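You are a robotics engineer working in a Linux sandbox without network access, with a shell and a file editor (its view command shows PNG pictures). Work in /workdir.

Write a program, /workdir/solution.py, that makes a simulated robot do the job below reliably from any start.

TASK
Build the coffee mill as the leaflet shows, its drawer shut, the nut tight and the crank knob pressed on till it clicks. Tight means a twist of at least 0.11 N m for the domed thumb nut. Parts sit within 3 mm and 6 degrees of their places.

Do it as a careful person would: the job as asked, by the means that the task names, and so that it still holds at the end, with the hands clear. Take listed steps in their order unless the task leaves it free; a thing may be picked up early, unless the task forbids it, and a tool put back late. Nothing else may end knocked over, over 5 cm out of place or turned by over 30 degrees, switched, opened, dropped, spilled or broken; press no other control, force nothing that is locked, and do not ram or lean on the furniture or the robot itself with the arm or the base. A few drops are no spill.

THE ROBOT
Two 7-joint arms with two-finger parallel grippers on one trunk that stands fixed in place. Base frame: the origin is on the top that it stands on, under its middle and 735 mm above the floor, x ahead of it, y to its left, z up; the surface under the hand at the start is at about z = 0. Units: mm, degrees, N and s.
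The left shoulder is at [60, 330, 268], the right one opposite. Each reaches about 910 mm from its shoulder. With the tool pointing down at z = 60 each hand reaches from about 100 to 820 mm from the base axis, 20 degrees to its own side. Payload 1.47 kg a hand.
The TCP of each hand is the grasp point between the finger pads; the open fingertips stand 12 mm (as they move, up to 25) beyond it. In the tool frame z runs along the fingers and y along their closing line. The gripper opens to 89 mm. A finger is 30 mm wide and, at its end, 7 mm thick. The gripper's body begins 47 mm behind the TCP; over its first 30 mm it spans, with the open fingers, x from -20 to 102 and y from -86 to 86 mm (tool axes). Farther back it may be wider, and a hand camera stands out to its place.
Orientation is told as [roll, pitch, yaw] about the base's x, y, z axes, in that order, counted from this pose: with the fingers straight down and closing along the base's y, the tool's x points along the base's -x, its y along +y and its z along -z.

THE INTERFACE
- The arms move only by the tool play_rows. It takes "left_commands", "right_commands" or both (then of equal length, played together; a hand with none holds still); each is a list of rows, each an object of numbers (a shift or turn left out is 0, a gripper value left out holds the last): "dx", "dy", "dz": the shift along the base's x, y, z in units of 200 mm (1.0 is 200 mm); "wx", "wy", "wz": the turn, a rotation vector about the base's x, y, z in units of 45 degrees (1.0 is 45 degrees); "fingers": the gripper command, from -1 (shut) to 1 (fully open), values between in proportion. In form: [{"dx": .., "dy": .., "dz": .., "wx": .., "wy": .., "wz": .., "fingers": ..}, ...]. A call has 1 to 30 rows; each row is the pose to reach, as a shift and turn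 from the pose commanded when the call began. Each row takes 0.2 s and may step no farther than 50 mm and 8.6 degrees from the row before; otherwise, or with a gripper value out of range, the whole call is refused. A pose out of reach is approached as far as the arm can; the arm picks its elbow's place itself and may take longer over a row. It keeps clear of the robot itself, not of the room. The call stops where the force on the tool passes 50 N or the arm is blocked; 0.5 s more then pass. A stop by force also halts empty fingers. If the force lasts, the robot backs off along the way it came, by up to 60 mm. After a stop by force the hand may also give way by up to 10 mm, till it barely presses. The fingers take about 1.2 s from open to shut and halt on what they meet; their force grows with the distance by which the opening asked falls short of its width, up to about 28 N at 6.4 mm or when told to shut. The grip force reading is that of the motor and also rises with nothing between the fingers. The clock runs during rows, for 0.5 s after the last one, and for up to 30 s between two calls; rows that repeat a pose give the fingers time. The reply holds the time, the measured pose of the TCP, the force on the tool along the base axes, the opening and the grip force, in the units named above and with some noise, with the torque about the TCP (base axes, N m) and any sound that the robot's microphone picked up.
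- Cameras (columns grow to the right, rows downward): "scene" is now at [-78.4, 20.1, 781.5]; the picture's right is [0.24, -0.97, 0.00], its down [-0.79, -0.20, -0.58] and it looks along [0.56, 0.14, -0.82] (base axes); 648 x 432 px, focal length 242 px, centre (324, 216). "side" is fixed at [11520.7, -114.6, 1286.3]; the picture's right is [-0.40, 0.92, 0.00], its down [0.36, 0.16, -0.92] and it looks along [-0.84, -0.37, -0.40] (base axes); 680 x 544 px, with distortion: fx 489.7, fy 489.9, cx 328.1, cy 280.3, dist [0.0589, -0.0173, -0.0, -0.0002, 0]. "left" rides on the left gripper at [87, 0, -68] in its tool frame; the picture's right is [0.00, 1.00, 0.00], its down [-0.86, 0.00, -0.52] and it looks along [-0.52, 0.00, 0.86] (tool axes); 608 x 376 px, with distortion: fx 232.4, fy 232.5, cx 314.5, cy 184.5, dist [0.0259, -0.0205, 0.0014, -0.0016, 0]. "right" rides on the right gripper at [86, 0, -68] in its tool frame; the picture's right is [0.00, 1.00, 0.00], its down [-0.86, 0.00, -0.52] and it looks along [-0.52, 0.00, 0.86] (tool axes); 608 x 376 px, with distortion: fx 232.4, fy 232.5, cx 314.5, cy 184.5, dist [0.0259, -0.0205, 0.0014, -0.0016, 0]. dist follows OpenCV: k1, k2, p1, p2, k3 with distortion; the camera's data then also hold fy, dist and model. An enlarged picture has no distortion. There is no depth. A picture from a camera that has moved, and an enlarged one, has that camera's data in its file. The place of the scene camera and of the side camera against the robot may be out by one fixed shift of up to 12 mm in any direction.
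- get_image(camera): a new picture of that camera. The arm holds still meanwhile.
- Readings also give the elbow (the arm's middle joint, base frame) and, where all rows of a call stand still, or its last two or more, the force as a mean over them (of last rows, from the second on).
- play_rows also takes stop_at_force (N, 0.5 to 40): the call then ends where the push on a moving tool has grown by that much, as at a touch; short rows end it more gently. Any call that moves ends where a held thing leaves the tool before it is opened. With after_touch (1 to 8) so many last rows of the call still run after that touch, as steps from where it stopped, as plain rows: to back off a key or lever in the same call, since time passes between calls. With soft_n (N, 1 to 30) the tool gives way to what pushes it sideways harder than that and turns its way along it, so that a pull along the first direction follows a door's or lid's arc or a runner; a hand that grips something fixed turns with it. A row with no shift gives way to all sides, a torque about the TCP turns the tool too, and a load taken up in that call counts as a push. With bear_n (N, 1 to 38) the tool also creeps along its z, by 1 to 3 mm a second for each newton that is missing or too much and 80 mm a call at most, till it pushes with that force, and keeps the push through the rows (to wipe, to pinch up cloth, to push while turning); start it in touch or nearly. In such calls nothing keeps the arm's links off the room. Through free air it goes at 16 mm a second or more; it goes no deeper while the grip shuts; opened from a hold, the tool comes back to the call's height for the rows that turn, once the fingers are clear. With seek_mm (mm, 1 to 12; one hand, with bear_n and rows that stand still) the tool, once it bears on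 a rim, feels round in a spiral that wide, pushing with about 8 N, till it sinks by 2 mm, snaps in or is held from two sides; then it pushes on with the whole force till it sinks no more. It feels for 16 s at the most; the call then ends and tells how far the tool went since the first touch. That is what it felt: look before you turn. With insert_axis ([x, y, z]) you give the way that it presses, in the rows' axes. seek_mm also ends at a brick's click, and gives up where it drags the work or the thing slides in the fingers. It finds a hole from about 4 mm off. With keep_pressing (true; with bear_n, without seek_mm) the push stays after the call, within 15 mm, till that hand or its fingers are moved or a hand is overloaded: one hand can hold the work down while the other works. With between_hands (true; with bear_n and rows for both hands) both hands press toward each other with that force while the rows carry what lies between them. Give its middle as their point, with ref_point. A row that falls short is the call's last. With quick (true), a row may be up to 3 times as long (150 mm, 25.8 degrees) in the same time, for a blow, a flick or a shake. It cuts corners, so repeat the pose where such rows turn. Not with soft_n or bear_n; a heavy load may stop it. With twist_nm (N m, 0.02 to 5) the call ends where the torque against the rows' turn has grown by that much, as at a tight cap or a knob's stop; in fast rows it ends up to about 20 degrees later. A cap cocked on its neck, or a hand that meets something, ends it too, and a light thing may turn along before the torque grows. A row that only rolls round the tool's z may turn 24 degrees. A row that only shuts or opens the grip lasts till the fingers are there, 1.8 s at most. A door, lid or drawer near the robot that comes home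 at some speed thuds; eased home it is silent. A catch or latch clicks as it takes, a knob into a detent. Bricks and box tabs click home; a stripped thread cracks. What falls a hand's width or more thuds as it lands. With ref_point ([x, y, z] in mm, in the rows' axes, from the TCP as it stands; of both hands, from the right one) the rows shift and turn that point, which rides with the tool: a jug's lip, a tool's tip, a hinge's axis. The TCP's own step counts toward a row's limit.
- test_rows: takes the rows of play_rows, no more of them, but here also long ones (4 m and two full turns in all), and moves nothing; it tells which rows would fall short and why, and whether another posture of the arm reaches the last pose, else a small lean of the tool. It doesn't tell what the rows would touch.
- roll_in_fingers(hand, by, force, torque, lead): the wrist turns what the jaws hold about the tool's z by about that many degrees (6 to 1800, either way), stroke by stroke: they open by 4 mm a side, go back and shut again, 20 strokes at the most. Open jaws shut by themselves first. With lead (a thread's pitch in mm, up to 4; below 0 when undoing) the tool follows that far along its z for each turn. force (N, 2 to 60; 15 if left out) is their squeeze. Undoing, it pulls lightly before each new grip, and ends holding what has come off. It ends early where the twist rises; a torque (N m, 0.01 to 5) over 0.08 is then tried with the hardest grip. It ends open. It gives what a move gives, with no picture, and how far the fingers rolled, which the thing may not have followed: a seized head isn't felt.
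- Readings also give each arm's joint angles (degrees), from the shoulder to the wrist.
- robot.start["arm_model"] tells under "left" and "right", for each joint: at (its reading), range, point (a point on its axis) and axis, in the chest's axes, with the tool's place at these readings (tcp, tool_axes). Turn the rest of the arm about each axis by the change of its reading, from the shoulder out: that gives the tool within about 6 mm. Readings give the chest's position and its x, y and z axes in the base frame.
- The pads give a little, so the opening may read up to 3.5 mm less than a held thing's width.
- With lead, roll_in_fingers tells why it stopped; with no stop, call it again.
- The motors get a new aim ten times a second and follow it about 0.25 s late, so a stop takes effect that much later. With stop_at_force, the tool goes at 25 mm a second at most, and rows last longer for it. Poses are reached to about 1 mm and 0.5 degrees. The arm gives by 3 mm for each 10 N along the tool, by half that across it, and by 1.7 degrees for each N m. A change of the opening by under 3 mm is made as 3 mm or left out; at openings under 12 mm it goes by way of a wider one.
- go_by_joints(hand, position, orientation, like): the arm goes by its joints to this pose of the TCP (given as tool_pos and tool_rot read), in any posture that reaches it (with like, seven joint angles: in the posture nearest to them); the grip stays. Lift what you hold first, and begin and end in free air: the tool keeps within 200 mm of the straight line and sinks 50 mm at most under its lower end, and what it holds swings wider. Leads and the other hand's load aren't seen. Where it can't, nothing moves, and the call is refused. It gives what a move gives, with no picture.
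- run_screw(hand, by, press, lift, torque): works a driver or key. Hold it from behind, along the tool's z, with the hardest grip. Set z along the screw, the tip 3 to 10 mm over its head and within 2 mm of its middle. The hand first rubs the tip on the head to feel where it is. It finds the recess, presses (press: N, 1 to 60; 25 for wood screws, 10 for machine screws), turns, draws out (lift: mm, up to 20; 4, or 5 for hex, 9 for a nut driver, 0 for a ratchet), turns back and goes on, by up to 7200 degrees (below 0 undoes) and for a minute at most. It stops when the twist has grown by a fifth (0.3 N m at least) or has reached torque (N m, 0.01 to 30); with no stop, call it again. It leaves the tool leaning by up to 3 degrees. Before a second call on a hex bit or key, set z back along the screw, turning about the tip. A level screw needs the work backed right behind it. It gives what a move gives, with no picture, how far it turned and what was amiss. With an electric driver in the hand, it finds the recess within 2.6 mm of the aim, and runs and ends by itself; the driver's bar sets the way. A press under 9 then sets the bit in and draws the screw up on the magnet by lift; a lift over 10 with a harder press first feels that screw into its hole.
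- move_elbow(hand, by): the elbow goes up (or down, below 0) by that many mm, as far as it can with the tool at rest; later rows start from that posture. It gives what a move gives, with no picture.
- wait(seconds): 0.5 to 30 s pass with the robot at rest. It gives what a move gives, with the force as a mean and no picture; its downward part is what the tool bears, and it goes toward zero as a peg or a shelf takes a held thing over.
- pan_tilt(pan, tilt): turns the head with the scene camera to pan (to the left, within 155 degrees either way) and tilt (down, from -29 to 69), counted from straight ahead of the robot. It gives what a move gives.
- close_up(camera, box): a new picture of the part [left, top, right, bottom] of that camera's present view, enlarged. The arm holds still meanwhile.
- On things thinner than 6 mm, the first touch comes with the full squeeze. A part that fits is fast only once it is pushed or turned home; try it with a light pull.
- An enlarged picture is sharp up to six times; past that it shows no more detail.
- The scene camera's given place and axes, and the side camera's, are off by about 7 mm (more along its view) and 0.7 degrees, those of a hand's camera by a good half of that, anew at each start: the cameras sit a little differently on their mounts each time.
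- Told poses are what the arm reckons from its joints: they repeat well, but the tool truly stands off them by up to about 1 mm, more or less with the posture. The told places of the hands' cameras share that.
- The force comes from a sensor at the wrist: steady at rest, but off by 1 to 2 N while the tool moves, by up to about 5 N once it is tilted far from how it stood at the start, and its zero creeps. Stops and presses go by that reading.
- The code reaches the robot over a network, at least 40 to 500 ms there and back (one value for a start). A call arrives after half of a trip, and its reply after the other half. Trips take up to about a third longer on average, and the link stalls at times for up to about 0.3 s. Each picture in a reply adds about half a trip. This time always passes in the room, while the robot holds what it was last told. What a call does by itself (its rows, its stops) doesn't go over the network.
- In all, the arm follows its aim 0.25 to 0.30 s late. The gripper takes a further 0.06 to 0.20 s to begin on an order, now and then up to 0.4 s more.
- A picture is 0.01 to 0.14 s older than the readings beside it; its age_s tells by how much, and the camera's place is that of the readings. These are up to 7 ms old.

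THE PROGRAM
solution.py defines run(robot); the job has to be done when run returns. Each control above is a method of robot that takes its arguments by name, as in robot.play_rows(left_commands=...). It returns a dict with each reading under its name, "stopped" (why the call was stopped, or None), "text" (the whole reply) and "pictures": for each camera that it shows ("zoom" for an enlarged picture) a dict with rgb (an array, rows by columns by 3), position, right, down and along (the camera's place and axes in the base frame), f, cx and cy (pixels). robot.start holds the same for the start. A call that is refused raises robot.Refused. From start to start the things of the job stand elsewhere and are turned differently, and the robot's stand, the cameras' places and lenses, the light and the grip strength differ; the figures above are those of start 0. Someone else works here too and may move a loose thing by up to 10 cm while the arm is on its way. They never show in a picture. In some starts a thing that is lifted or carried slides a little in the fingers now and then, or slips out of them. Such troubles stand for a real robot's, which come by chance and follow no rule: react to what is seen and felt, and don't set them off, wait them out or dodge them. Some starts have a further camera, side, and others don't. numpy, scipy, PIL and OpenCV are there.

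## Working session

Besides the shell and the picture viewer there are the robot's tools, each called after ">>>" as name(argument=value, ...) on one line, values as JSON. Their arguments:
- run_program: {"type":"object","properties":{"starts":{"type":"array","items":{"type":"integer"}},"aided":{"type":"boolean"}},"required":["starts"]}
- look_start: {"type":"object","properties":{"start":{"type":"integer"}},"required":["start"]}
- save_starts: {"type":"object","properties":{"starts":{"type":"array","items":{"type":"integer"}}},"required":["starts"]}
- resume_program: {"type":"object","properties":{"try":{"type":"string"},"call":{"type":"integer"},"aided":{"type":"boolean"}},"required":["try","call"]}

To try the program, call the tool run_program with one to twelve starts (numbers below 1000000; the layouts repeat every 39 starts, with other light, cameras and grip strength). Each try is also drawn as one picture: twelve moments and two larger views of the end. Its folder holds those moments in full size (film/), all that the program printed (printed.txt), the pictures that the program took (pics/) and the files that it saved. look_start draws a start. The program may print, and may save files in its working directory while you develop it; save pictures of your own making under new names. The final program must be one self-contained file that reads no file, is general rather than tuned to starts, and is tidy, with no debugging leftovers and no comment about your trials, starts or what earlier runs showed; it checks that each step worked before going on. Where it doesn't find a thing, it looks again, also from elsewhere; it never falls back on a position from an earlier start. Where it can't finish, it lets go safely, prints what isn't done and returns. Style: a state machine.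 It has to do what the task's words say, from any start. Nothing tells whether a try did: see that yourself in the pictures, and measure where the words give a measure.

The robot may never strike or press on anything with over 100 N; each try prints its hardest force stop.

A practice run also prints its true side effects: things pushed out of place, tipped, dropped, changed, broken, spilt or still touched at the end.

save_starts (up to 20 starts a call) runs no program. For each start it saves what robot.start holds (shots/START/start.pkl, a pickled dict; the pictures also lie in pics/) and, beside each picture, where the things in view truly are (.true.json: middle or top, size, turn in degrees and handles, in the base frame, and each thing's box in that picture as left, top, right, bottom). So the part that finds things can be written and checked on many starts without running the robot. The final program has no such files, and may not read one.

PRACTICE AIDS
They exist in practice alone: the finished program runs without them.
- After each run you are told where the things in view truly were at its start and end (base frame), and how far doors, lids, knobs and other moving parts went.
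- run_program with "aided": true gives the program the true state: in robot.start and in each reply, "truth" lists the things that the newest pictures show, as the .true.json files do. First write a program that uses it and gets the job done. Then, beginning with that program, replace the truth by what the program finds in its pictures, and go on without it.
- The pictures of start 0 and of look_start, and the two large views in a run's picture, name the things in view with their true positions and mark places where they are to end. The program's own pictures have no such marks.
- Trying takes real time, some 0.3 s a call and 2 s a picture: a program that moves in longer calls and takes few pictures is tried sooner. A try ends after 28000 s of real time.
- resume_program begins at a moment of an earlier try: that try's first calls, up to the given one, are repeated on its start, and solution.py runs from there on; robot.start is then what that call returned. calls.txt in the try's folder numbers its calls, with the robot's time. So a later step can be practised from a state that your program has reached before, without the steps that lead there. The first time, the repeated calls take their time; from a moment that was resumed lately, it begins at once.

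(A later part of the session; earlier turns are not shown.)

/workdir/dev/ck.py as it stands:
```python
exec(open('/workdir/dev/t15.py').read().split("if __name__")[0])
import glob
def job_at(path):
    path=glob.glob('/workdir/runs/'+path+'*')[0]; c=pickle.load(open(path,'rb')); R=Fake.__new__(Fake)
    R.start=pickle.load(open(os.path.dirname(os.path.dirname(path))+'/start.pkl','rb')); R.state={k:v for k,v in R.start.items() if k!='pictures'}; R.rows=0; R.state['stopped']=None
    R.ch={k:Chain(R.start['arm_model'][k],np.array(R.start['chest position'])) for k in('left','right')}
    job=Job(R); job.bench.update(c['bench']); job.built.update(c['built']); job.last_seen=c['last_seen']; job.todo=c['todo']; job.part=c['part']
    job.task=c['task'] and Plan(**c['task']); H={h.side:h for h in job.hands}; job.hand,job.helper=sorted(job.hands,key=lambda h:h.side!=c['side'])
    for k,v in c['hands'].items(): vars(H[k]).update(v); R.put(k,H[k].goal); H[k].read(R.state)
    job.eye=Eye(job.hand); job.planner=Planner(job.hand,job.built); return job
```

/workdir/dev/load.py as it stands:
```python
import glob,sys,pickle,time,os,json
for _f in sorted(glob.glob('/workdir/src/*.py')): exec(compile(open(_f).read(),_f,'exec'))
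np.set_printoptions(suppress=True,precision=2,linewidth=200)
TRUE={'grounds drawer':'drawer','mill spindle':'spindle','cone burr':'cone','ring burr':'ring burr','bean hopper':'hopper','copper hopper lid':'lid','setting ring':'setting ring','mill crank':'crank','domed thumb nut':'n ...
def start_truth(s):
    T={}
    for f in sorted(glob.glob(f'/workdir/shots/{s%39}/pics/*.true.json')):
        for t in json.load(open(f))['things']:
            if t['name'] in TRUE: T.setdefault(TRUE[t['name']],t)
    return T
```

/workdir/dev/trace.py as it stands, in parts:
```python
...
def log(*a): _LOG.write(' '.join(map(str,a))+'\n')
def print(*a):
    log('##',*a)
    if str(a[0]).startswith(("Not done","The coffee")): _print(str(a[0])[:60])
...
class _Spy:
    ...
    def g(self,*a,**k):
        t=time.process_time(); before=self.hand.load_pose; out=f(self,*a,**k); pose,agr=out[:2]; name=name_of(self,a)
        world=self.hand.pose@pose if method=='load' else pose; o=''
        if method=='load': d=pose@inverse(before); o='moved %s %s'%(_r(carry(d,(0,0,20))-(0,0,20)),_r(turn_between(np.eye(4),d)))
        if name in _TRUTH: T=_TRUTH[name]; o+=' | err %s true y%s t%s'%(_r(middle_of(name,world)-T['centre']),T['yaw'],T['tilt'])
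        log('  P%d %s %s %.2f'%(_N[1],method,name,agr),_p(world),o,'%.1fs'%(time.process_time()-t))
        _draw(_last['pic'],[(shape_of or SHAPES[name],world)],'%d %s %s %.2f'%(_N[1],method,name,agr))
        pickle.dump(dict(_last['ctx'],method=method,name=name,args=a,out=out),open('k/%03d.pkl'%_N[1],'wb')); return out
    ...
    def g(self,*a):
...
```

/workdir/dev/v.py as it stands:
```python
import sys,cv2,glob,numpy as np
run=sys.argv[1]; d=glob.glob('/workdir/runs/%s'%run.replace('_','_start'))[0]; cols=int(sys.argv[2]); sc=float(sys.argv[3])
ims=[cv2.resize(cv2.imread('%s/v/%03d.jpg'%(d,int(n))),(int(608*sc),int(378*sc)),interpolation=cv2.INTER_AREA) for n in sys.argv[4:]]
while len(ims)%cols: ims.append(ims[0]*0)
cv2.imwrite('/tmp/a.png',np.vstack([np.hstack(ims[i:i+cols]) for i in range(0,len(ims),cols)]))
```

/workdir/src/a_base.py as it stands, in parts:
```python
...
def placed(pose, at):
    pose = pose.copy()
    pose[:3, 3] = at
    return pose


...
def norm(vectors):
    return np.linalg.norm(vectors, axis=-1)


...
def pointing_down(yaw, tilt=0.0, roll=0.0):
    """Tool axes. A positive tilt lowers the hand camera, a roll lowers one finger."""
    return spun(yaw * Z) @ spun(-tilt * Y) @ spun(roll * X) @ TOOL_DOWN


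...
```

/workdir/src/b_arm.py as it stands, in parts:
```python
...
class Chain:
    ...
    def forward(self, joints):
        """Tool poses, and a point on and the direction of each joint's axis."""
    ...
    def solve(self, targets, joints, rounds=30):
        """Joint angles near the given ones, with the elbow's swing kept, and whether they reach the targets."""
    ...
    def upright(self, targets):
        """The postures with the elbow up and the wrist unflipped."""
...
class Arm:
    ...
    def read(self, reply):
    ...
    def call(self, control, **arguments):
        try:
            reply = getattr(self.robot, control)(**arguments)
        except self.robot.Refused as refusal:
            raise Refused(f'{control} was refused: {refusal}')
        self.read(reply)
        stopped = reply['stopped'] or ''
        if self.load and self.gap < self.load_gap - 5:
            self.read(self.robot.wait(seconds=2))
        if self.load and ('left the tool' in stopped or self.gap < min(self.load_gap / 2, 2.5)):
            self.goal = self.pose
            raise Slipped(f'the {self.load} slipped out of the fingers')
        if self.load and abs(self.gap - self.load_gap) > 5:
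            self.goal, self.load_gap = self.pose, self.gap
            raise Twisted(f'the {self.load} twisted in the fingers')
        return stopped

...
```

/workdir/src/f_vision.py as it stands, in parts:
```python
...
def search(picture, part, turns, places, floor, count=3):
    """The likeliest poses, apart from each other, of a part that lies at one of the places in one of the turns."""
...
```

View /tmp/a.png

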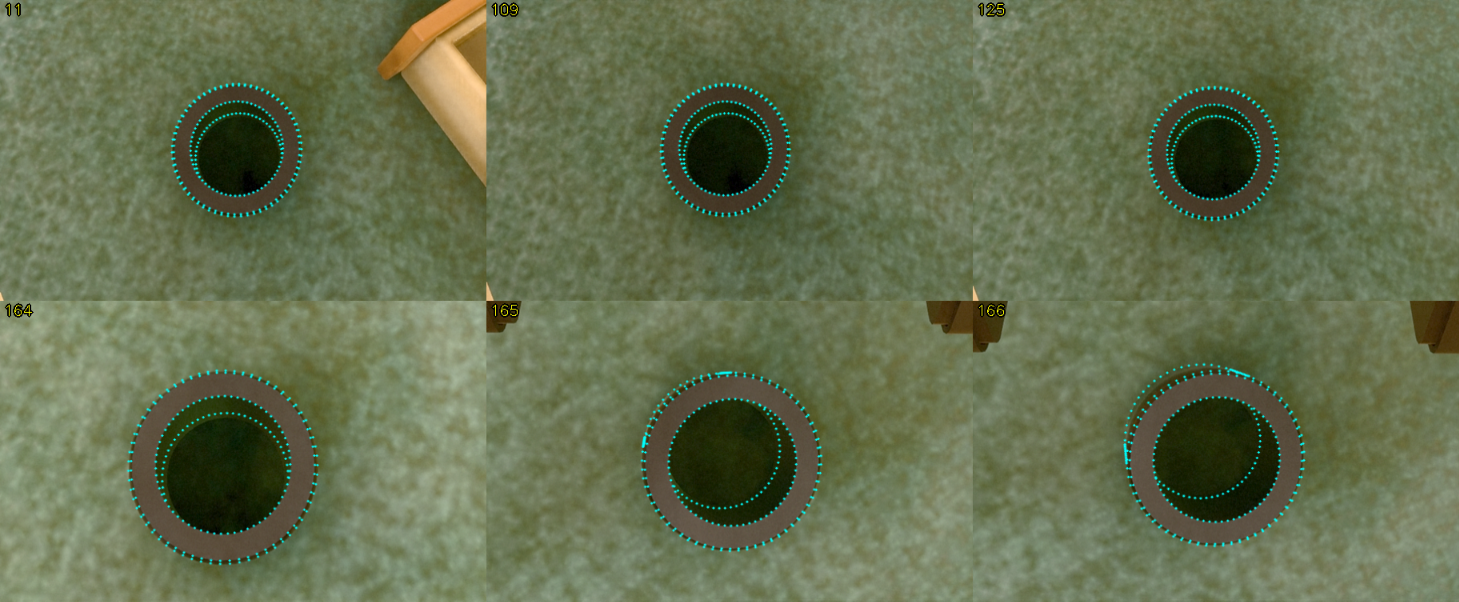

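```bash
cd /workdir/runs; awk '/Done: tighten the nut/{f=1} f' 042_start63/log.txt | grep -v 'candidates' | cut -c1-200 | head -150 | grep -v 'loose knob 0.[0-6]'
```

```text
## Done: tighten the nut
CHOOSE nut call 489 t1131 real 2422 cpu 339
PLAN nut call 489 t1131 real 2422 cpu 339
  plan knob aside tilt -41>-38 lift 0.0 w 29.869088567618977 49.869088567618974 [] at [891 -327 41] to [542 -314 41]
PICK knob call 489 t1131 real 2447 cpu 352
    490 r play1 t1150 [545.4 -234.5 330.8] [0 -40 90] F [-0.6 1.4 -0.2] g 49.9 
    491 r go_b t1154 [854.0 -349.0 89.1] [14 40 -127] F [-0.4 1.8 -0.5] g 49.9 
  P111 loose knob 0.99 [906.0 -308.8 17.4] y-117.2 t77.4  | err [1.2 2.0 0.3] true y-33.0 t77 0.6s
    494 r play1 t1157 [853.1 -351.2 89.7] [15 39 -126] F [-0.2 1.7 -0.5] g 49.9 
    495 r play14f t1161 [889.7 -328.7 42.7] [15 40 -126] F [-0.3 1.7 0.2] g 49.9 TOUCH
## PICK: the fingers met something on their way in
RECOVER knob call 495 t1161 real 2469 cpu 353
    496 r play1 t1162 [888.6 -328.6 42.6] [15 40 -126] F [-0.1 2.0 -0.4] g 60.1 
    497 r play3 t1163 [853.2 -350.9 89.1] [15 40 -126] F [0.2 2.1 -0.2] g 60.1 
CHOOSE knob call 497 t1163 real 2471 cpu 353
PLAN knob call 497 t1163 real 2471 cpu 353
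LOCATE knob call 497 t1163 real 2471 cpu 353
    498 r go_b t1166 [764.2 -324.5 307.9] [-0 30 -180] F [-0.1 2.0 -0.2] g 60.1 
  P113 loose knob 0.99 [907.6 -306.9 17.5] y-117.1 t77.4  | err [2.8 3.9 0.3] true y-33.0 t77 0.6s
    507 r go_b t1178 [828.1 -364.1 104.4] [0 30 -150] F [-0.2 2.0 -0.5] g 60.1 
  P117 loose knob 1.00 [906.3 -307.8 17.4] y-117.0 t77.3  | err [1.6 3.0 0.2] true y-33.0 t77 0.7s
PLAN knob call 515 t1178 real 2503 cpu 362
  plan knob aside tilt -52>-0 lift 0.0 w 35.00000000000001 55.00000000000001 [] at [892 -315 42] to [555 -314 41]
PICK knob call 515 t1178 real 2517 cpu 374
    516 r play1 t1200 [828.1 -363.9 104.7] [0 30 -150] F [-0.5 1.9 -0.4] g 54.9 
    517 r go_b t1204 [844.4 -298.5 101.2] [22 44 172] F [0.1 1.9 -0.2] g 54.9 
    518 r play2 t1205 [850.2 -283.7 80.4] [20 51 169] F [0.2 1.8 -0.2] g 54.9 
  P120 loose knob 0.97 [905.2 -308.3 17.4] y-116.8 t77.3  | err [0.5 2.5 0.2] true y-33.0 t77 0.6s
    521 r play1 t1208 [849.2 -284.1 80.6] [20 51 169] F [0.3 1.9 -0.2] g 54.9 
    522 r play13f t1211 [890.9 -315.4 42.2] [20 51 169] F [0.1 1.9 -0.1] g 54.9 
    523 r play5 t1213 [890.8 -315.5 42.0] [20 51 169] F [0.1 1.9 -0.2] g 54.9 
    524 r play1 t1214 [891.1 -315.6 42.0] [20 51 169] F [0.2 2.0 -0.1] g 36.0 
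    525 r play5f t1216 [891.0 -316.0 62.4] [20 51 169] F [0.2 1.7 -0.4] g 36.0 
SET_ASIDE knob call 525 t1216 real 2542 cpu 375
    526 r go_b t1219 [555.0 -313.6 87.2] [12 -0 120] F [-0.2 1.2 0.2] g 36.0 
    527 r play21f t1223 [554.7 -313.7 41.6] [12 -0 120] F [-0.8 1.3 0.8] g 36.0 TOUCH
    528 r play1 t1225 [554.7 -313.7 41.6] [12 -0 120] F [-0.3 1.4 0.2] g 55.2 
    529 r play3 t1226 [567.3 -306.3 104.6] [12 -0 120] F [-0.3 1.5 0.7] g 55.2 
LOCATE knob call 529 t1226 real 2555 cpu 375
    530 r go_b t1228 [466.5 -306.6 326.5] [0 20 180] F [-0.4 1.7 -0.2] g 55.2 
  P122 loose knob 0.97 [561.5 -298.2 17.5] y-149.8 t77.4  | err [1.7 1.2 0.3] true y-103.0 t78 0.6s
    539 r go_b t1242 [555.5 -302.0 139.1] [0 -10 30] F [-0.4 1.6 0.2] g 55.2 
  P126 loose knob 0.98 [561.5 -298.0 17.4] y-149.8 t77.3  | err [1.8 1.4 0.2] true y-103.0 t78 0.6s
PLAN knob call 547 t1242 real 2585 cpu 384
  plan knob final tilt 7>-65 lift 0.0 w 27 47 [] at [541 -312 39] to [470 -164 207]
PICK knob call 547 t1242 real 2591 cpu 390
    548 r play1 t1259 [555.4 -301.9 139.2] [0 -10 30] F [-0.6 1.8 0.3] g 47.1 
    549 r play2 t1260 [538.3 -323.1 103.1] [7 -7 28] F [-0.5 1.7 -0.3] g 47.1 
  P129 loose knob 0.95 [562.0 -297.6 17.2] y-149.5 t77.1  | err [2.3 1.8 0.1] true y-103.0 t78 0.7s
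    552 r play1 t1263 [539.1 -323.1 103.4] [7 -7 28] F [-0.5 1.6 0.2] g 47.1 
    553 r play14f t1266 [542.2 -312.2 39.0] [7 -7 28] F [-0.5 1.6 0.1] g 47.1 
    554 r play5 t1268 [541.9 -312.1 39.4] [7 -7 28] F [-0.5 1.5 0.1] g 47.1 
    555 r play1 t1269 [542.0 -312.1 39.5] [7 -7 28] F [-0.5 1.5 0.1] g 26.4 
    556 r play5f t1271 [541.4 -311.8 59.2] [7 -7 28] F [-0.5 1.5 -0.1] g 26.4 
ALIGN knob call 556 t1271 real 2608 cpu 391
    557 r go_b t1277 [503.3 -222.2 198.8] [-39 -12 -174] F [-0.7 1.2 -0.2] g 26.4 
    558 r go_b t1280 [467.5 -163.5 309.5] [16 64 -47] F [-0.6 0.9 -0.3] g 26.4 
  P130 load knob 0.95 [463.8 -150.0 279.7] y126.5 t8.2 moved [0.3 -0.0 0.2] [0.2 0.7 -0.2] | err [0.3 1.2 -1.0] true y139.0 t9 2.1s
  P131 case case 0.88 [545.1 -151.5 9.0] y0.1 t0.0  | err [0.1 1.3 0.0] true y0.0 t0 0.6s
  P132 crank crank 0.93 [543.6 -150.8 178.0] y178.2 t6.5  | err [0.1 1.1 0.4] true y178.0 t1 0.7s
    565 r go_b t1289 [469.0 -165.2 249.4] [15 63 -47] F [-0.8 1.0 -0.2] g 26.4 
INSERT knob call 565 t1289 real 2632 cpu 397
    566 r play3f t1290 [469.0 -164.3 238.0] [15 63 -47] F [-0.9 0.9 -0.3] g 26.4 
    567 r play5 t1292 [469.2 -164.7 237.7] [15 63 -47] F [-0.6 1.0 -0.4] g 26.4 
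    568 r play12f t1293 [468.4 -164.1 231.9] [15 63 -47] F [-1.2 0.8 0.5] g 26.4 TOUCH
    569 r play1 t1294 [468.6 -164.3 234.9] [15 63 -47] F [-0.7 0.8 -0.4] g 26.4 
    570 r play5 t1296 [469.5 -166.1 235.2] [15 63 -47] F [-0.7 0.7 -0.4] g 26.4 
    571 r play10f t1297 [469.4 -165.9 232.0] [15 63 -47] F [-0.7 0.6 0.5] g 26.4 TOUCH
    572 r play1 t1298 [469.3 -165.9 235.0] [15 63 -47] F [-0.6 0.7 -0.2] g 26.4 
    573 r play5 t1300 [468.4 -164.3 235.2] [15 63 -47] F [-0.8 0.8 -0.1] g 26.4 
    574 r play10f t1301 [468.4 -163.3 231.5] [15 63 -47] F [-0.8 1.0 0.6] g 26.4 TOUCH
    575 r play1 t1302 [468.5 -164.5 234.9] [15 63 -47] F [-0.6 1.0 -0.2] g 26.4 
    576 r play5 t1304 [469.7 -164.8 234.9] [15 63 -47] F [-0.7 1.0 -0.2] g 26.4 
    577 r play10f t1305 [469.6 -164.4 231.9] [15 63 -47] F [-1.1 0.9 0.8] g 26.4 TOUCH
    578 r play1 t1306 [469.6 -164.4 235.1] [15 63 -47] F [-0.7 0.8 -0.3] g 26.4 
    579 r play5 t1308 [467.7 -164.9 234.7] [15 63 -47] F [-0.9 1.1 -0.4] g 26.4 
    580 r play10f t1309 [467.8 -164.8 231.6] [15 63 -47] F [-0.9 0.8 1.0] g 26.4 TOUCH
    581 r play1 t1310 [467.8 -164.8 234.7] [15 63 -47] F [-0.8 0.9 -0.4] g 26.4 
    582 r play5 t1312 [469.8 -166.7 234.6] [15 63 -47] F [-1.0 0.8 -0.2] g 26.4 
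    583 r play10f t1313 [469.6 -166.2 231.7] [15 63 -47] F [-1.0 0.6 0.9] g 26.4 TOUCH
    584 r play1 t1314 [469.6 -166.3 235.1] [15 63 -47] F [-0.7 0.7 -0.4] g 26.4 
    585 r play5 t1316 [467.7 -163.5 235.1] [15 63 -47] F [-0.7 0.6 -0.2] g 26.4 
    586 r play10f t1317 [467.8 -163.2 231.1] [15 63 -47] F [-0.9 0.7 0.8] g 26.4 TOUCH
    587 r play1 t1318 [467.5 -163.2 234.4] [15 63 -47] F [-0.9 0.8 -0.3] g 26.4 
    588 r play5 t1320 [470.2 -165.8 233.9] [15 63 -47] F [-0.7 0.8 -0.4] g 26.4 
    589 r play10f t1321 [470.0 -165.4 231.6] [15 63 -47] F [-0.9 0.7 0.9] g 26.4 TOUCH
    590 r play1 t1322 [470.8 -165.3 234.6] [15 63 -47] F [-0.8 0.8 -0.3] g 26.4 
    591 r play5 t1323 [467.4 -164.2 234.5] [15 63 -47] F [-0.7 0.6 -0.3] g 26.4 
    592 r play10f t1325 [467.5 -163.8 230.9] [15 63 -47] F [-0.7 0.9 0.4] g 26.4 TOUCH
    593 r play1 t1326 [467.6 -164.2 234.1] [15 63 -47] F [-0.7 0.8 -0.5] g 26.4 
    594 r play5 t1327 [467.8 -166.9 233.7] [15 63 -47] F [-0.8 0.8 -0.3] g 26.4 
    595 r play10f t1329 [468.0 -165.8 230.9] [15 63 -47] F [-1.1 0.7 0.6] g 26.4 TOUCH
    596 r play1 t1330 [468.9 -167.1 233.9] [15 63 -47] F [-0.8 0.6 -0.3] g 26.4 
    597 r play5 t1331 [469.4 -163.0 233.9] [15 63 -47] F [-0.7 0.9 -0.5] g 26.4 
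    598 r play10f t1333 [469.1 -162.4 231.0] [15 63 -47] F [-1.1 0.7 0.9] g 26.4 TOUCH
    599 r play1 t1334 [469.1 -162.8 234.1] [15 63 -47] F [-0.9 0.8 -0.4] g 26.4 
    600 r play5 t1335 [470.7 -167.7 234.4] [15 63 -47] F [-0.6 0.8 -0.2] g 26.4 
    601 r play10f t1337 [470.0 -167.6 230.8] [15 63 -47] F [-0.6 0.7 0.3] g 26.4 TOUCH
    602 r play1 t1338 [470.2 -167.4 234.0] [15 63 -47] F [-0.7 0.6 -0.5] g 26.4 
    603 r play5 t1339 [467.4 -161.7 234.1] [15 63 -47] F [-0.7 0.7 -0.3] g 26.4 
    604 r play10f t1341 [467.4 -161.6 230.6] [15 63 -47] F [-0.8 0.8 0.7] g 26.4 TOUCH
    605 r play1 t1342 [467.4 -161.6 233.7] [15 63 -47] F [-0.9 0.5 -0.7] g 26.4 
    606 r play5 t1343 [470.7 -164.2 233.7] [15 63 -47] F [-0.9 0.6 -0.4] g 26.4 
    607 r play10f t1345 [470.3 -163.9 231.2] [15 63 -47] F [-1.0 0.9 0.9] g 26.4 TOUCH
    608 r play1 t1346 [470.0 -163.9 233.9] [15 63 -47] F [-0.9 0.7 -0.3] g 26.4 
    609 r play5 t1347 [467.2 -165.5 233.9] [15 63 -47] F [-0.7 0.7 -0.4] g 26.4 
    610 r play10f t1349 [467.2 -165.8 230.1] [15 63 -47] F [-0.8 0.4 -0.1] g 26.0 TOUCH
    611 r play1 t1350 [467.2 -166.1 233.0] [15 63 -47] F [-0.8 0.7 -0.4] g 26.0 
    612 r play5 t1351 [471.1 -166.1 233.5] [15 63 -47] F [-0.8 0.8 -0.3] g 26.0 
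    613 r play9f t1353 [470.9 -166.0 230.2] [15 63 -47] F [-0.7 0.8 0.3] g 26.0 TOUCH
    614 r play1 t1354 [470.7 -166.2 233.3] [15 63 -47] F [-0.6 0.9 -0.6] g 26.0 
    615 r play5 t1355 [469.1 -167.7 233.1] [15 63 -47] F [-0.9 0.6 -0.3] g 26.0 
    616 r play9f t1357 [469.0 -167.5 229.9] [15 63 -47] F [-0.7 1.1 0.6] g 26.0 TOUCH
    617 r play1 t1357 [468.6 -167.5 232.8] [15 63 -47] F [-0.7 0.7 -0.5] g 26.0 
## INSERT: the knob caught 13 mm before its place
RECOVER knob call 617 t1357 real 2760 cpu 397
    618 r play1 t1358 [468.2 -164.8 248.6] [15 63 -47] F [-0.9 0.9 -0.5] g 26.0 
ALIGN knob call 618 t1358 real 2761 cpu 397
    619 r go_b t1360 [468.9 -164.6 318.7] [15 63 -47] F [-1.0 0.7 -0.4] g 26.0 
  P133 load knob 0.95 [463.5 -148.4 289.0] y127.6 t6.1 moved [1.0 -0.0 0.9] [0.7 5.9 0.5] | err [0.0 1.5 -4.6] true y144.0 t6 2.0s
  P134 case case 0.87 [545.5 -151.3 9.0] y0.4 t0.0  | err [0.5 1.5 0.0] true y0.0 t0 0.7s
  P135 crank crank 0.94 [542.0 -150.1 177.9] y173.8 t6.5  | err [0.4 0.6 -0.1] true y173.0 t2 0.7s
    626 r go_b t1369 [467.7 -158.2 249.5] [14 58 -49] F [-0.7 0.7 -0.2] g 26.0 
INSERT knob call 626 t1369 real 2780 cpu 401
    627 r play3f t1371 [466.9 -158.4 237.8] [14 58 -49] F [-0.6 0.6 -0.4] g 26.0 
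    628 r play5 t1372 [466.6 -158.4 237.3] [14 58 -49] F [-0.7 0.9 -0.4] g 26.0 
    629 r play12f t1375 [467.0 -158.3 228.4] [14 58 -49] F [-0.7 0.8 1.0] g 26.0 TOUCH
    630 r play1 t1375 [466.7 -158.1 231.6] [14 58 -49] F [-0.8 0.8 -0.1] g 26.0 
    631 r play5 t1377 [467.7 -159.2 231.3] [14 58 -49] F [-0.8 0.7 -0.4] g 26.0 
    632 r play8f t1378 [467.1 -159.1 228.4] [14 58 -49] F [-0.6 0.8 0.1] g 26.0 TOUCH
    633 r play1 t1379 [467.3 -159.2 231.4] [14 58 -49] F [-0.8 0.7 -0.5] g 26.0 
    634 r play5 t1381 [466.6 -157.7 231.3] [14 58 -49] F [-0.8 0.8 -0.2] g 26.0 
    635 r play8f t1382 [466.6 -157.5 228.0] [14 58 -49] F [-0.7 0.5 0.4] g 26.0 TOUCH
    636 r play1 t1383 [466.3 -157.5 231.4] [14 58 -49] F [-0.6 0.7 -0.3] g 26.0 
    637 r play5 t1385 [467.9 -158.2 231.0] [14 58 -49] F [-0.9 0.7 -0.3] g 26.0 
    638 r play8f t1386 [467.5 -157.8 228.5] [14 58 -49] F [-0.7 0.6 0.6] g 26.0 TOUCH
    639 r play1 t1387 [467.3 -157.7 231.7] [14 58 -49] F [-0.9 0.8 -0.3] g 26.0 
    640 r play5 t1389 [466.4 -158.7 231.4] [14 58 -49] F [-0.7 0.6 -0.3] g 26.0 
    641 r play8f t1390 [466.3 -158.4 228.2] [14 58 -49] F [-1.0 1.0 0.8] g 26.0 TOUCH
    642 r play1 t1391 [465.9 -158.5 231.1] [14 58 -49] F [-0.6 0.7 -0.3] g 26.0 
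    643 r play5 t1393 [467.9 -160.3 230.9] [14 58 -49] F [-0.9 0.9 -0.3] g 26.0 
    644 r play8f t1394 [467.9 -160.2 228.3] [14 58 -49] F [-0.9 0.8 0.8] g 26.0 TOUCH
```

```bash
cd /workdir; grep 'crank crank' runs/04[02]*/log.txt | sed 's/runs.//; s/.log.txt//; s/_start/_/' | awk '{print $1,$2,$5,$9,$10,$12,$13,$14,$15,$17,$18}' | column -c 200 | head -90; python3 dev/v.py 042_63 2 0.9 130 132 135 108
```

```text
bash: column: command not found
```

View /tmp/a.png

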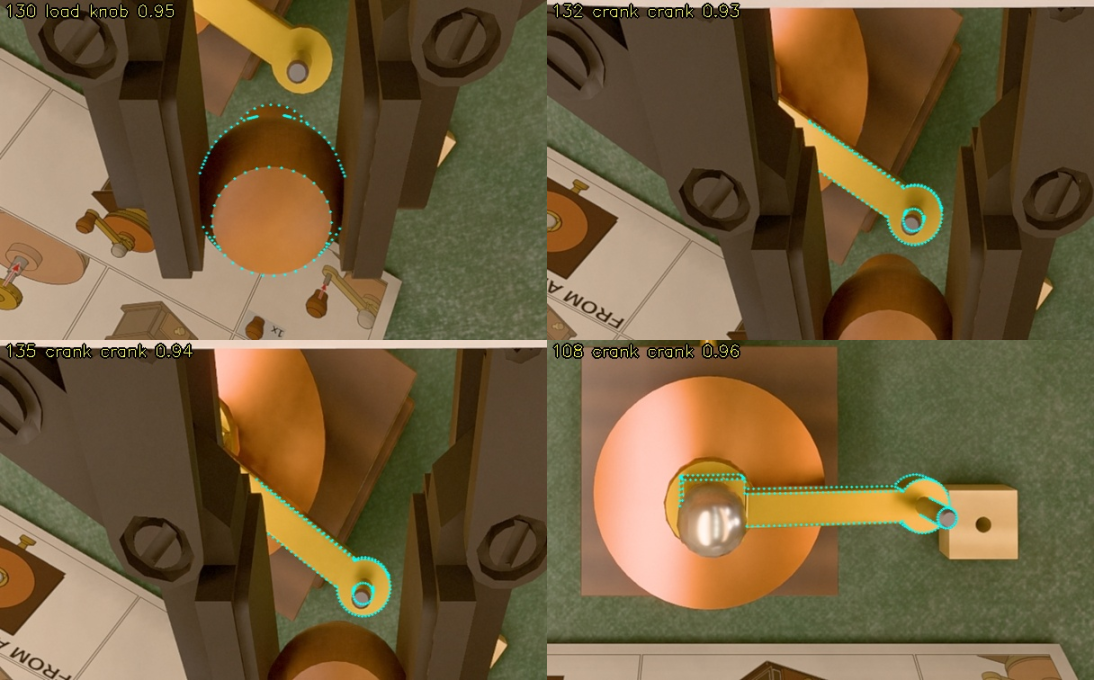

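```bash
cd /workdir; cat > /tmp/t3.py <<'E'
import re,glob
for f in sorted(glob.glob('runs/0[34][0-9]_*/log.txt')):
    L=open(f).read().split('\n')
    for i,l in enumerate(L):
        m=re.match(r'  plan (cone) (\w+) tilt (-?\d+)>(-?\d+).* w ([\d.]+) .* at \[(.*?)\]',l)
        if m and abs(int(m[3]))>=25:
            seg=L[i+1:i+16]; k=[j for j,s in enumerate(seg) if ' play5 ' in s]
            if k:
                a,b=seg[k[0]],seg[k[0]+1]; g=lambda s:(re.search(r'\[(.*?)\]',s)[1].split(),re.search(r' g ([\d.]+)',s)[1])
                x,y,z=map(float,m[6].split()); r=((x-60)**2+(y-(330 if ' l ' in a else -330))**2)**.5
                print(f.split('/')[1][1:].replace('_start',':'),m[2],m[3],'r%.0f z%.0f'%(r,z),'dz %.1f'%(float(g(b)[0][2])-float(g(a)[0][2])),'gap',g(b)[1],[s[:50] for s in seg if s.startswith('##')],end=' | ')
E
python3 /tmp/t3.py; echo; echo; grep -h 'crank crank' runs/04[02]*/log.txt | sed 's/.* y[-0-9.]* t\([0-9.]*\) .*true y[-0-9.]* t\([0-9]*\).*/\1\/\2/' | tr '\n' ' '; echo; grep -c 'not as it was seen' runs/0{37,40,42}*/log.txt | grep -v ':0' | tr '\n' ' '; echo; grep -H 'slipped out' runs/0{3[0-7],40,42}*/log.txt | sed 's/runs.//; s/.log.txt:## / /; s/slipped out of the fingers//' | tr '\n' '|'
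```

```text
30:5 final -30 r283 z43 dz 0.0 gap 21.2 [] | 31:1 final -30 r819 z46 dz -0.1 gap 22.1 [] | 31:5 final -40 r283 z43 dz -0.1 gap 22.0 ['## ALIGN: go_by_joints was refused: it found no wa'] | 32:1 final -30 r818 z46 dz 0.0 gap 21.8 [] | 32:2 final -30 r213 z46 dz -0.1 gap 21.6 [] | 32:5 final -40 r281 z43 dz -0.1 gap 22.0 [] | 33:1 final -30 r818 z46 dz -0.1 gap 22.1 [] | 34:2 final -40 r210 z43 dz -0.2 gap 22.4 [] | 34:3 final -40 r294 z43 dz 0.0 gap 21.6 ['## ALIGN: the cone slipped out of the fingers'] | 34:5 final -40 r280 z43 dz 0.0 gap 21.6 [] | 34:9 final -40 r325 z43 dz 0.9 gap 20.7 ['## PICK: the cone slipped out of the fingers'] | 34:9 final -40 r328 z44 dz 0.6 gap 20.7 ['## PICK: the cone slipped out of the fingers'] | 34:9 final -40 r330 z44 dz 1.2 gap 20.4 ['## PICK: the cone slipped out of the fingers'] | 34:9 final -40 r336 z44 dz 0.2 gap 21.6 ['## PICK: the cone is caught on something'] | 34:9 final -40 r340 z44 dz 2.1 gap 19.9 ['## PICK: the cone slipped out of the fingers'] | 34:9 final -40 r347 z44 dz 1.6 gap 19.9 ['## PICK: the cone slipped out of the fingers'] | 34:9 final -40 r349 z44 dz 0.2 gap 21.6 ['## PICK: the cone is caught on something'] | 34:9 final -40 r354 z44 dz 1.3 gap 20.4 ['## PICK: the cone slipped out of the fingers'] | 34:9 final -40 r358 z44 dz 1.3 gap 20.4 ['## PICK: the cone slipped out of the fingers'] | 34:9 final -40 r362 z43 dz 1.4 gap 20.4 ['## PICK: the cone slipped out of the fingers'] | 34:9 final -40 r369 z43 dz 0.9 gap 21.3 ['## PICK: the cone slipped out of the fingers', '## FINISH: the cone slipped out of the fingers', '## Not done: put on the cone burr; put on the ring'] | 37:14 final -30 r826 z41 dz 0.3 gap 24.7 [] | 37:4 aside -50 r851 z40 dz -0.2 gap 25.2 [] | 42:60 aside -50 r853 z42 dz 7.2 gap 14.5 ['##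 PICK: the cone slipped out of the fingers'] | 

9.1/9 0.6/1 6.8/2 7.5/1 2.1/0 2.2/0 9.8/10 0.8/1 7.5/2 6.6/2 5.0/0 5.0/0 9.5/9 0.7/1 8.5/2 8.4/1 3.2/0 8.2/9 0.1/0 6.7/2 6.3/1 4.3/0 4.1/0 10.7/9 0.6/1 8.0/1 7.4/1 3.2/0 2.9/0 8.5/0 9.9/9 1.6/1 6.6/1 6.7/1 3.3/0 5.8/0 10.1/9 0.3/1 6.8/1 6.2/1 1.9/1 2.2/0 8.6/9 7.0/1 8.9/3 3.4/0 2.5/0 7.8/0 8.3/0 8.8/1 7.7/0 5.7/0 2.2/0 7.2/0 6.0/1 10.8/9 1.0/1 6.8/2 7.1/1 4.8/0 5.1/0 6.5/0 8.6/9 0.5/0 9.3/2 8.0/1 4.3/1 5.2/1 7.1/0 8.9/9 2.9/1 7.9/1 7.1/1 3.2/0 8.7/10 6.5/1 6.5/2 1.7/2 1.8/2 7.8/2 6.8/2 3.0/0 5.5/0 10.3/9 1.2/2 6.7/2 6.7/1 2.7/0 3.5/1 8.9/9 1.4/1 8.4/2 7.1/1 3.7/0 3.7/0 9.1/9 0.9/1 7.5/2 6.7/1 5.6/1 4.9/0 7.3/1 9.1/9 6.8/1 3.6/2 4.5/1 2.6/1 3.0/0 10.8/9 4.0/1 4.6/2 6.8/1 5.3/1 3.8/1 
runs/040_start46/log.txt:1 runs/040_start62/log.txt:1 runs/042_start62/log.txt:1 runs/042_start64/log.txt:1 
030_start0 FINISH: the spindle |031_start0 ALIGN: the drawer |033_start0 PICK: the crank |034_start3 ALIGN: the cone |034_start5 PICK: the setting ring |034_start5 ALIGN: the setting ring |034_start9 PICK: the cone |034_start9 PICK: the cone |034_start9 PICK: the cone |034_start9 PICK: the cone |034_start9 PICK: the cone |034_start9 PICK: the cone |034_start9 PICK: the cone |034_start9 PICK: the cone |034_start9 PICK: the cone |034_start9 FINISH: the cone |037_start14 ALIGN: the knob |037_start14 RECOVER: the knob |037_start19 INSERT: the crank |037_start27 ALIGN: the drawer |037_start8 ALIGN: the crank |040_start54 PICK: the cone |040_start57 PICK: the ring burr |040_start60 SET_ASIDE: the crank |042_start57 ALIGN: the lid |042_start60 PICK: the cone |042_start63 ALIGN: the ring burr |042_start63 ALIGN: the ring burr |042_start69 ALIGN: the lid |042_start69 ALIGN: the crank |
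```

```bash
cd /workdir; cat dev/exp_cone.py; cat dev/exp_rim.py; cat dev/fake.py; cat dev/dry.py
```

```text
def run(robot):
    job=Job(_Spy(robot,dict(robot.start))); st=State.FIND_BOARD
    while st is not State.CHOOSE: st=getattr(job,st.name.lower())()
    h=job.hand; name='cone'; s=int(os.getcwd().split('start')[-1])
    for tilt,e,zc in [(-30,-8,3),(-30,-4,3),(-30,0,3),(-30,4,3),(-40,0,3),(-40,3,3),(-40,6,3),(-40,-3,3),(-50,0,3),(-50,3,3),(-50,6,3),(-50,9,3),(-50,-3,3),(-60,3,4),(-60,8,4),(-20,-14,8),(-30,-13,6),(-40,-6,3)]:
        pose=job.bench[name]; yaw=130
        def G(p):
            T=pointing_down(yaw,tilt); fw=unit(T[:3,2]*(1,1,0)); T=placed(T,p[:3,3]+zc*Z+e*fw); return T@frame((15*np.sign(T[2,0]+1e-6),0,-finger_reach(24)))
        h.grip(44); h.travel(G(pose)@frame(-65*Z)); pose,a=job.eye.loose(name,pose,14); pose=placed(np.eye(4),np.r_[pose[:2,3],9]); g=G(pose); job.bench.pop(name)
        job.reach_in(h,g,44); h.settle(g,1.0); h.grip(0); o=[h.gap,h.force]
        h.move(shifted(g,8*Z),step=3); o+=[h.gap,h.force]
        h.settle(h.goal,2); h.call('wait',seconds=3); o+=[h.gap]
        log('EXP',tilt,e,zc,*o)
        if h.gap>o[0]-1: h.feel(g,2,2)
        job.let_go(h,44); job.bench[name]=pose

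def run(robot):
    start=dict(robot.start); job=Job(_Spy(robot,start)); job.find_board(); job.find_case(); job.survey()
    hand,eye=job.hand,job.eye
    def tag(kind,where):
        pickle.dump(dict(_last['ctx'],kind=kind,where=where),open('k/%03d.pkl'%_N[1],'wb'))
    def views(c,where):
        job.bench.pop('nut',None)
        for off in ((0,150,0),(-130,60,0),(20,-20,0)):
            with suppress(Trouble): eye.overview(c*(1,1,0)+off); tag('far',where)
        for d in (unit((c-hand.chain.shoulder)*(1,1,0))-2*Z,(0.3,-0.5,-2)):
            with suppress(Trouble): hand.face(c,185,d); eye.shoot(c,80); tag('near',where)
        c=np.array(_TRUTH['nut']['centre']) if 'nut' in _TRUTH else c
        hand.grip(42)
        for yaw,tilt in ((170,0),(110,-10),(230,10),(60,-20)):
            with suppress(Trouble):
                hand.travel(placed(pointing_down(yaw,tilt),c)@frame(-(STAND_OFF+18)*Z)); eye.shoot(c,52); tag('pick',where)
        return c
    c=views(np.array([628,-383,19.]),'rim')
    for where,at,floor in (('case',carry(job.bench['case'],(35,-35,0)),107),('table',np.array([110,-100,0.]),0)):
        job.bench['nut']=frame(c-10*Z); job.part='nut'
        places=np.array([resting(SHAPES['nut'],s,at,floor) for s in SPINS])
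        job.task=job.planner.plan('nut',places,np.zeros(len(places)),np.zeros(len(places)),False)
        if not job.task: log('no plan',where); continue
        eye.loose=lambda name,pose,reach:(pose,1.0)
        job.pick(); job.set_aside(); c=views(np.r_[at[:2],floor+10],where)
exec(open('/workdir/dev/load.py').read())
class Fake:
    """kinematic stand-in, no pictures"""
    class Refused(Exception): pass
    def __init__(s,n):
        s.start=pickle.load(open(f'/workdir/shots/{n}/start.pkl','rb')); s.state={k:v for k,v in s.start.items() if k!='pictures'}; s.rows=0
        s.ch={k:Chain(s.start['arm_model'][k],np.array(s.start['chest position'])) for k in('left','right')}
    def pose(s,h): return frame(s.state[h+'_tool_pos'],Rotation.from_euler('xyz',s.state[h+'_tool_rot'],degrees=True).as_rotvec(degrees=True))@TOOL_DOWN
    def put(s,h,P):
        s.state[h+'_tool_pos']=P[:3,3].tolist(); s.state[h+'_tool_rot']=Rotation.from_matrix((P@TOOL_DOWN)[:3,:3]).as_euler('xyz',degrees=True).tolist()
        s.state[h+'_joint angles']=s.ch[h].upright(P[None])[0][0].tolist()
    def play_rows(s,left_commands=None,right_commands=None,**k):
        h,rows=('left',left_commands) if left_commands else ('right',right_commands); P0=s.pose(h); Q=P0
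        for r in rows:
            P=placed(spun(45*np.array([r['wx'],r['wy'],r['wz']]))@P0,P0[:3,3]+200*np.array([r['dx'],r['dy'],r['dz']]))
            assert norm(P[:3,3]-Q[:3,3])<50 and norm(turn_between(P,Q))<8.6,(P,Q); Q=P; s.rows+=1
            if 'fingers' in r: s.state[h+'_finger_gap']=(r['fingers']+1)*44.5
        s.put(h,P); return dict(s.state)
    def go_by_joints(s,hand,position,orientation,like):
        s.put(hand,frame(position,Rotation.from_euler('xyz',orientation,degrees=True).as_rotvec(degrees=True))@TOOL_DOWN); return dict(s.state)
exec(open('/workdir/dev/t15.py').read().split("if __name__")[0])
import traceback
class Dry(Fake):
    def __init__(s,n): super().__init__(n); s.state['stopped']=None; s.state['text']='rose to the torque snap'; s.job=None; s.moves=0
    def play_rows(s,**k):
        r=super().play_rows(**k); h='left' if 'left_commands' in k else 'right'
        if s.state[h+'_finger_gap']<1 and s.job.task: s.state[h+'_finger_gap']=s.job.task.width-1
        return dict(s.state)
    def go_by_joints(s,**k): s.moves+=1; return super().go_by_joints(**k)
    def wait(s,**k): return dict(s.state)
    def roll_in_fingers(s,**k): return dict(s.state)
def dry(n,verbose=False):
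    global print
    R=Dry(n); J=Job(R); R.job=J; t=time.time(); o=[]
    for h in J.hands: h.park()
    J.bench.update(true_bench(n)); J.hand,J.helper=J.hands[::1 if J.bench['case'][1,3]>0 else -1]; J.eye,J.planner=Eye(J.hand),Planner(J.hand,J.built); J.is_surveyed=True
    E=J.eye; E.case=lambda *a:(J.bench['case'],1); E.spindle=lambda p,r:(p,1); E.crank=lambda p,t:(p,1); E.sees_case=lambda:True; E.load=lambda:(J.hand.load_pose,1); E.loose=lambda n,p,r:(p,1)
    E.seated=lambda n,p:(J.bench[n] if n=='drawer' else p,1)
    plan=J.plan
    def plan2():
        out=plan(); k=J.task
        if out is State.PICK: o.append(('%s %d%s%s'%(k.name[:4],tl(J.bench[k.name]@k.grasp),'^%d'%k.lift if k.lift else '','n' if k.opening-k.width<15 else '')+('>%d'%tl(k.place@k.grasp) if k.name=='knob' else '')).join('[]' if not k.is_final else ('','')))
        return out
    J.plan=plan2
    def locate():
        if J.task and J.task.name==J.part and not J.task.is_final: J.bench[J.part]=J.task.place; return State.PLAN
        o.append('UNSEEN '+J.part); p=PARTS[J.part]; J.bench[J.part]=resting(p.shape,p.attitudes[0],J.planner.free_spots(J.part)[0],9); return State.PLAN
    J.locate=locate
    import builtins
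    print=lambda *a: None if a[0].startswith(('Done','The coffee')) else o.append('!!'+' '.join(a))
    try: J.run(State.CHOOSE)
    except Exception: o.append(traceback.format_exc())
    print=builtins.print; print(n,J.hand.side[0],*o,'%d swings %.0fs'%(R.moves,time.time()-t),sep=' | ',flush=True)
for n in sys.argv[1:]: dry(int(n))
```

```bash
cd /workdir; cat > /tmp/t2.py <<'E'
exec(open('/workdir/dev/ck.py').read())
job=job_at('042_start64/c/0181_PLAN'); H=job.hand; ch=H.chain
J=np.zeros((41,7)); J[:,3]=np.arange(41); T,pts,ax=ch.forward(J)
print(norm(pts[:,4]-ch.shoulder).round(1)[::2])
J=np.zeros((1,7)); T,pts,ax=ch.forward(J); print((pts[0]-ch.shoulder).round(1),ax[0].round(2),(T[0,:3,3]-ch.shoulder).round(1),T[0,:3,:3].round(2))
for z in (32,45):
  for tilt in (40,45,50,55,60,65,70):
    rs=np.arange(700,900,1.); P=np.array([placed(pointing_down(180,-tilt),ch.shoulder*(1,1,0)+(r,0,z)) for r in rs])
    j,ok=ch.upright(P); j,ok=ch.solve(P,j,200); 
    print(z,tilt,rs[ok].max(),j[ok][-1].round(),[ (lim,rs[ok&(j[:,3]>lim)].max()) for lim in (22,26,30,35)], 'j6=0 at',rs[np.abs(j[:,5]).argmin()])
E
python3 /tmp/t2.py
```

```text
[636.1 638.2 640.2 641.9 643.5 644.8 646.  647.  647.7 648.3 648.7 648.9 648.9 648.7 648.3 647.7 646.9 645.9 644.7 643.3 641.7]
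[[   0.     0.     0. ]
 [  -0.     0.     0. ]
 [   0.    -0.   293.1]
 [  52.5   -0.   293. ]
 [ -25.    -0.   635.6]
 [ -25.    -0.   635.6]
 [-100.9   -0.   732.6]] [[ 0.  0. -1.]
 [ 0.  1.  0.]
 [-0.  0. -1.]
 [ 0.  1.  0.]
 [-0.  0. -1.]
 [-0.  1.  0.]
 [-0.  0. -1.]] [-101.    -0.   882.4] [[-1. -0.  0.]
 [ 0. -1. -0.]
 [ 0. -0.  1.]]
32 40 859.0 [-0. 88.  0. 23. -0. 29.  0.] [(22, np.float64(859.0)), (26, np.float64(858.0)), (30, np.float64(857.0)), (35, np.float64(855.0))] j6=0 at 770.0
32 45 867.0 [-0. 90.  0. 23. -0. 22.  0.] [(22, np.float64(867.0)), (26, np.float64(866.0)), (30, np.float64(865.0)), (35, np.float64(863.0))] j6=0 at 814.0
32 50 873.0 [-0. 92.  0. 23. -0. 15.  0.] [(22, np.float64(873.0)), (26, np.float64(872.0)), (30, np.float64(871.0)), (35, np.float64(868.0))] j6=0 at 847.0
32 55 875.0 [-0. 92.  0. 27. -0.  6.  0.] [(22, np.float64(875.0)), (26, np.float64(875.0)), (30, np.float64(874.0)), (35, np.float64(871.0))] j6=0 at 868.0
32 60 876.0 [-0. 96.  0. 23. -0.  1.  0.] [(22, np.float64(876.0)), (26, np.float64(875.0)), (30, np.float64(874.0)), (35, np.float64(871.0))] j6=0 at 889.0
32 65 873.0 [-0. 98.  0. 23. -1. -6.  1.] [(22, np.float64(873.0)), (26, np.float64(872.0)), (30, np.float64(871.0)), (35, np.float64(869.0))] j6=0 at 876.0
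32 70 867.0 [  0.  98.   0.  26.   0. -14.  -0.] [(22, np.float64(867.0)), (26, np.float64(866.0)), (30, np.float64(865.0)), (35, np.float64(863.0))] j6=0 at 878.0
45 40 861.0 [-0. 87.  0. 23. -0. 30.  0.] [(22, np.float64(861.0)), (26, np.float64(860.0)), (30, np.float64(859.0)), (35, np.float64(856.0))] j6=0 at 764.0
45 45 869.0 [-0. 88.  0. 24. -0. 23.  0.] [(22, np.float64(869.0)), (26, np.float64(868.0)), (30, np.float64(867.0)), (35, np.float64(865.0))] j6=0 at 811.0
45 50 875.0 [-0. 90.  0. 25. -0. 15.  0.] [(22, np.float64(875.0)), (26, np.float64(874.0)), (30, np.float64(873.0)), (35, np.float64(871.0))] j6=0 at 845.0
45 55 879.0 [-0. 93.  0. 23. -0.  9.  0.] [(22, np.float64(879.0)), (26, np.float64(878.0)), (30, np.float64(877.0)), (35, np.float64(874.0))] j6=0 at 868.0
45 60 879.0 [-0. 93.  0. 25. -0.  1.  0.] [(22, np.float64(879.0)), (26, np.float64(878.0)), (30, np.float64(877.0)), (35, np.float64(875.0))] j6=0 at 899.0
45 65 877.0 [-0. 97.  0. 23. -0. -5.  0.] [(22, np.float64(877.0)), (26, np.float64(876.0)), (30, np.float64(875.0)), (35, np.float64(873.0))] j6=0 at 889.0
45 70 872.0 [  0.  99.   0.  23.   0. -12.  -0.] [(22, np.float64(872.0)), (26, np.float64(871.0)), (30, np.float64(870.0)), (35, np.float64(868.0))] j6=0 at 881.0
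```

```bash
cd /workdir; grep -H '^EXP' runs/03[4-6]*/log.txt | cut -c6-140
```

```text
035_start9/log.txt:EXP 0 20 0 19.3 [0.1 0.1 0. ] 19.3 [-0.1  0.1  0. ] 19.3 [-0.2  0.  -1. ] 19.3 19.3 19.3
035_start9/log.txt:EXP 0 16 0 21.3 [-0.2  0.   0. ] 21.3 [-0.2  0.1  0. ] 21.3 [-0.4 -0.1 -0.9] 21.3 21.3 21.3
035_start9/log.txt:EXP 0 12 0 22.4 [-0.2  0.2  0.1] 22.4 [-0.3  0.1 -0.2] 22.4 [-0.2 -0.1 -1.2] 22.4 22.4 22.4
035_start9/log.txt:EXP 0 8 0 24.4 [-0.2  0.1  0. ] 24.4 [-0.2  0.2 -0.1] 24.4 [-0.5  0.  -0.4] 24.4 24.4 24.4
035_start9/log.txt:EXP 0 4 0 25.5 [-0.3  0.3 -0.1] 25.5 [-0.5  0.2  0. ] 25.5 [-0.2  0.  -0.8] 25.5 25.5 25.5
035_start9/log.txt:EXP -20 13 0 21.3 [-0.5  0.5  0.7] 21.3 [-0.4  0.5  0.9] 21.3 [-0.4  0.1 -0.9] 21.3 21.3 21.3
035_start9/log.txt:EXP -20 7 5 24.1 [-0.5  0.4  0.3] 24.1 [-0.4  0.2 -0.1] 24.1 [-0.4  0.1 -0.9] 24.1 24.1 24.1
035_start9/log.txt:EXP -40 3 15 25.2 [-0.5 -0.3  0.2] 25.2 [-0.3 -0.1  0.2] 25.2 [-0.4  0.1 -0.8] 25.2 25.2 25.2
035_start9/log.txt:EXP -40 5.5 12 24.9 [-0.7  0.2 -0.1] 24.9 [-0.6  0.3  0. ] 24.9 [-0.5  0.  -0.5] 24.9 24.9 24.9
035_start9/log.txt:EXP -40 8 9 24.1 [-0.5  0.   0. ] 24.1 [-0.5  0.1  0.3] 18.8 [-0.9  1.7  2.5] 18.8 18.8 18.8
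035_start9/log.txt:EXP -40 13.4 0 21.6 [-0.4  0.2  0.4] 21.6 [-0.5  0.5  0.6] 0.0 [-3.1  2.   6.8] 0.0 0.0 0.0
036_start9/log.txt:EXP -30 -8 3 23.2 [-0.7  1.2  2.1] 23.2 [-0.3 -0.1 -0.7] 23.2
036_start9/log.txt:EXP -30 -4 3 24.9 [-0.3  0.3  0.1] 24.9 [-0.4 -0.1 -0.4] 24.9
036_start9/log.txt:EXP -30 0 3 25.2 [ 0.4 -0.8  1.1] 25.2 [-0.3 -0.1 -0.3] 25.2
036_start9/log.txt:EXP -30 4 3 25.2 [-0.5  0.1 -0.2] 25.2 [-0.4  0.  -0.6] 25.2
036_start9/log.txt:EXP -40 0 3 25.2 [-0.7  0.1  0. ] 25.2 [-0.7 -0.1 -0.6] 25.2
036_start9/log.txt:EXP -40 3 3 25.2 [-0.5  0.4  0.1] 25.2 [-0.6  0.  -0.6] 25.2
036_start9/log.txt:EXP -40 6 3 0.0 [ 1.9 -2.9  6.3] 0.0 [-0.7  0.1  0. ] 0.0
036_start9/log.txt:EXP -40 -3 3 25.2 [-0.5 -0.1  0.3] 17.9 [-1.9  1.5  2.5] 0.0
036_start9/log.txt:EXP -50 0 3 17.9 [-5.2  4.4 10. ] 0.0 [-0.5  0.2 -0.1] 0.0
036_start9/log.txt:EXP -50 3 3 26.0 [-0.7  0.2  0. ] 26.0 [-0.5  0.  -0.6] 26.0
036_start9/log.txt:EXP -50 6 3 25.2 [ 0.  -0.3  1.1] 17.6 [ 1.4 -3.   5.3] 0.0
036_start9/log.txt:EXP -50 9 3 22.4 [-0.2 -1.9  4.4] 0.0 [ 2.5 -2.2  5.7] 0.0
036_start9/log.txt:EXP -50 -3 3 17.6 [-5.1  3.3 10.4] 0.0 [-0.5  0.1 -0.2] 0.0
```

```bash
cd /workdir; ls runs/042_start60/; ls runs/042_start60/film | head -20; ls runs/042_start60/pics | head; ls shots | head -50
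```

```text
c
calls.txt
film
film.png
k
log.txt
pics
printed.txt
solution.py
start.pkl
v
00_0s.png
01_16s.png
02_69s.png
03_89s.png
04_138s.png
05_164s.png
06_206s.png
07_274s.png
08_371s.png
09_444s.png
10_553s.png
11_632s.png
000_left.json
000_left.png
000_right.json
000_right.png
000_scene.json
000_scene.png
000_side.json
000_side.png
007_scene.json
007_scene.png
0
1
10
11
12
13
14
15
16
17
18
19
2
20
21
22
23
24
25
26
27
28
29
3
30
31
32
33
34
35
36
37
38
39
4
5
6
7
8
9
```

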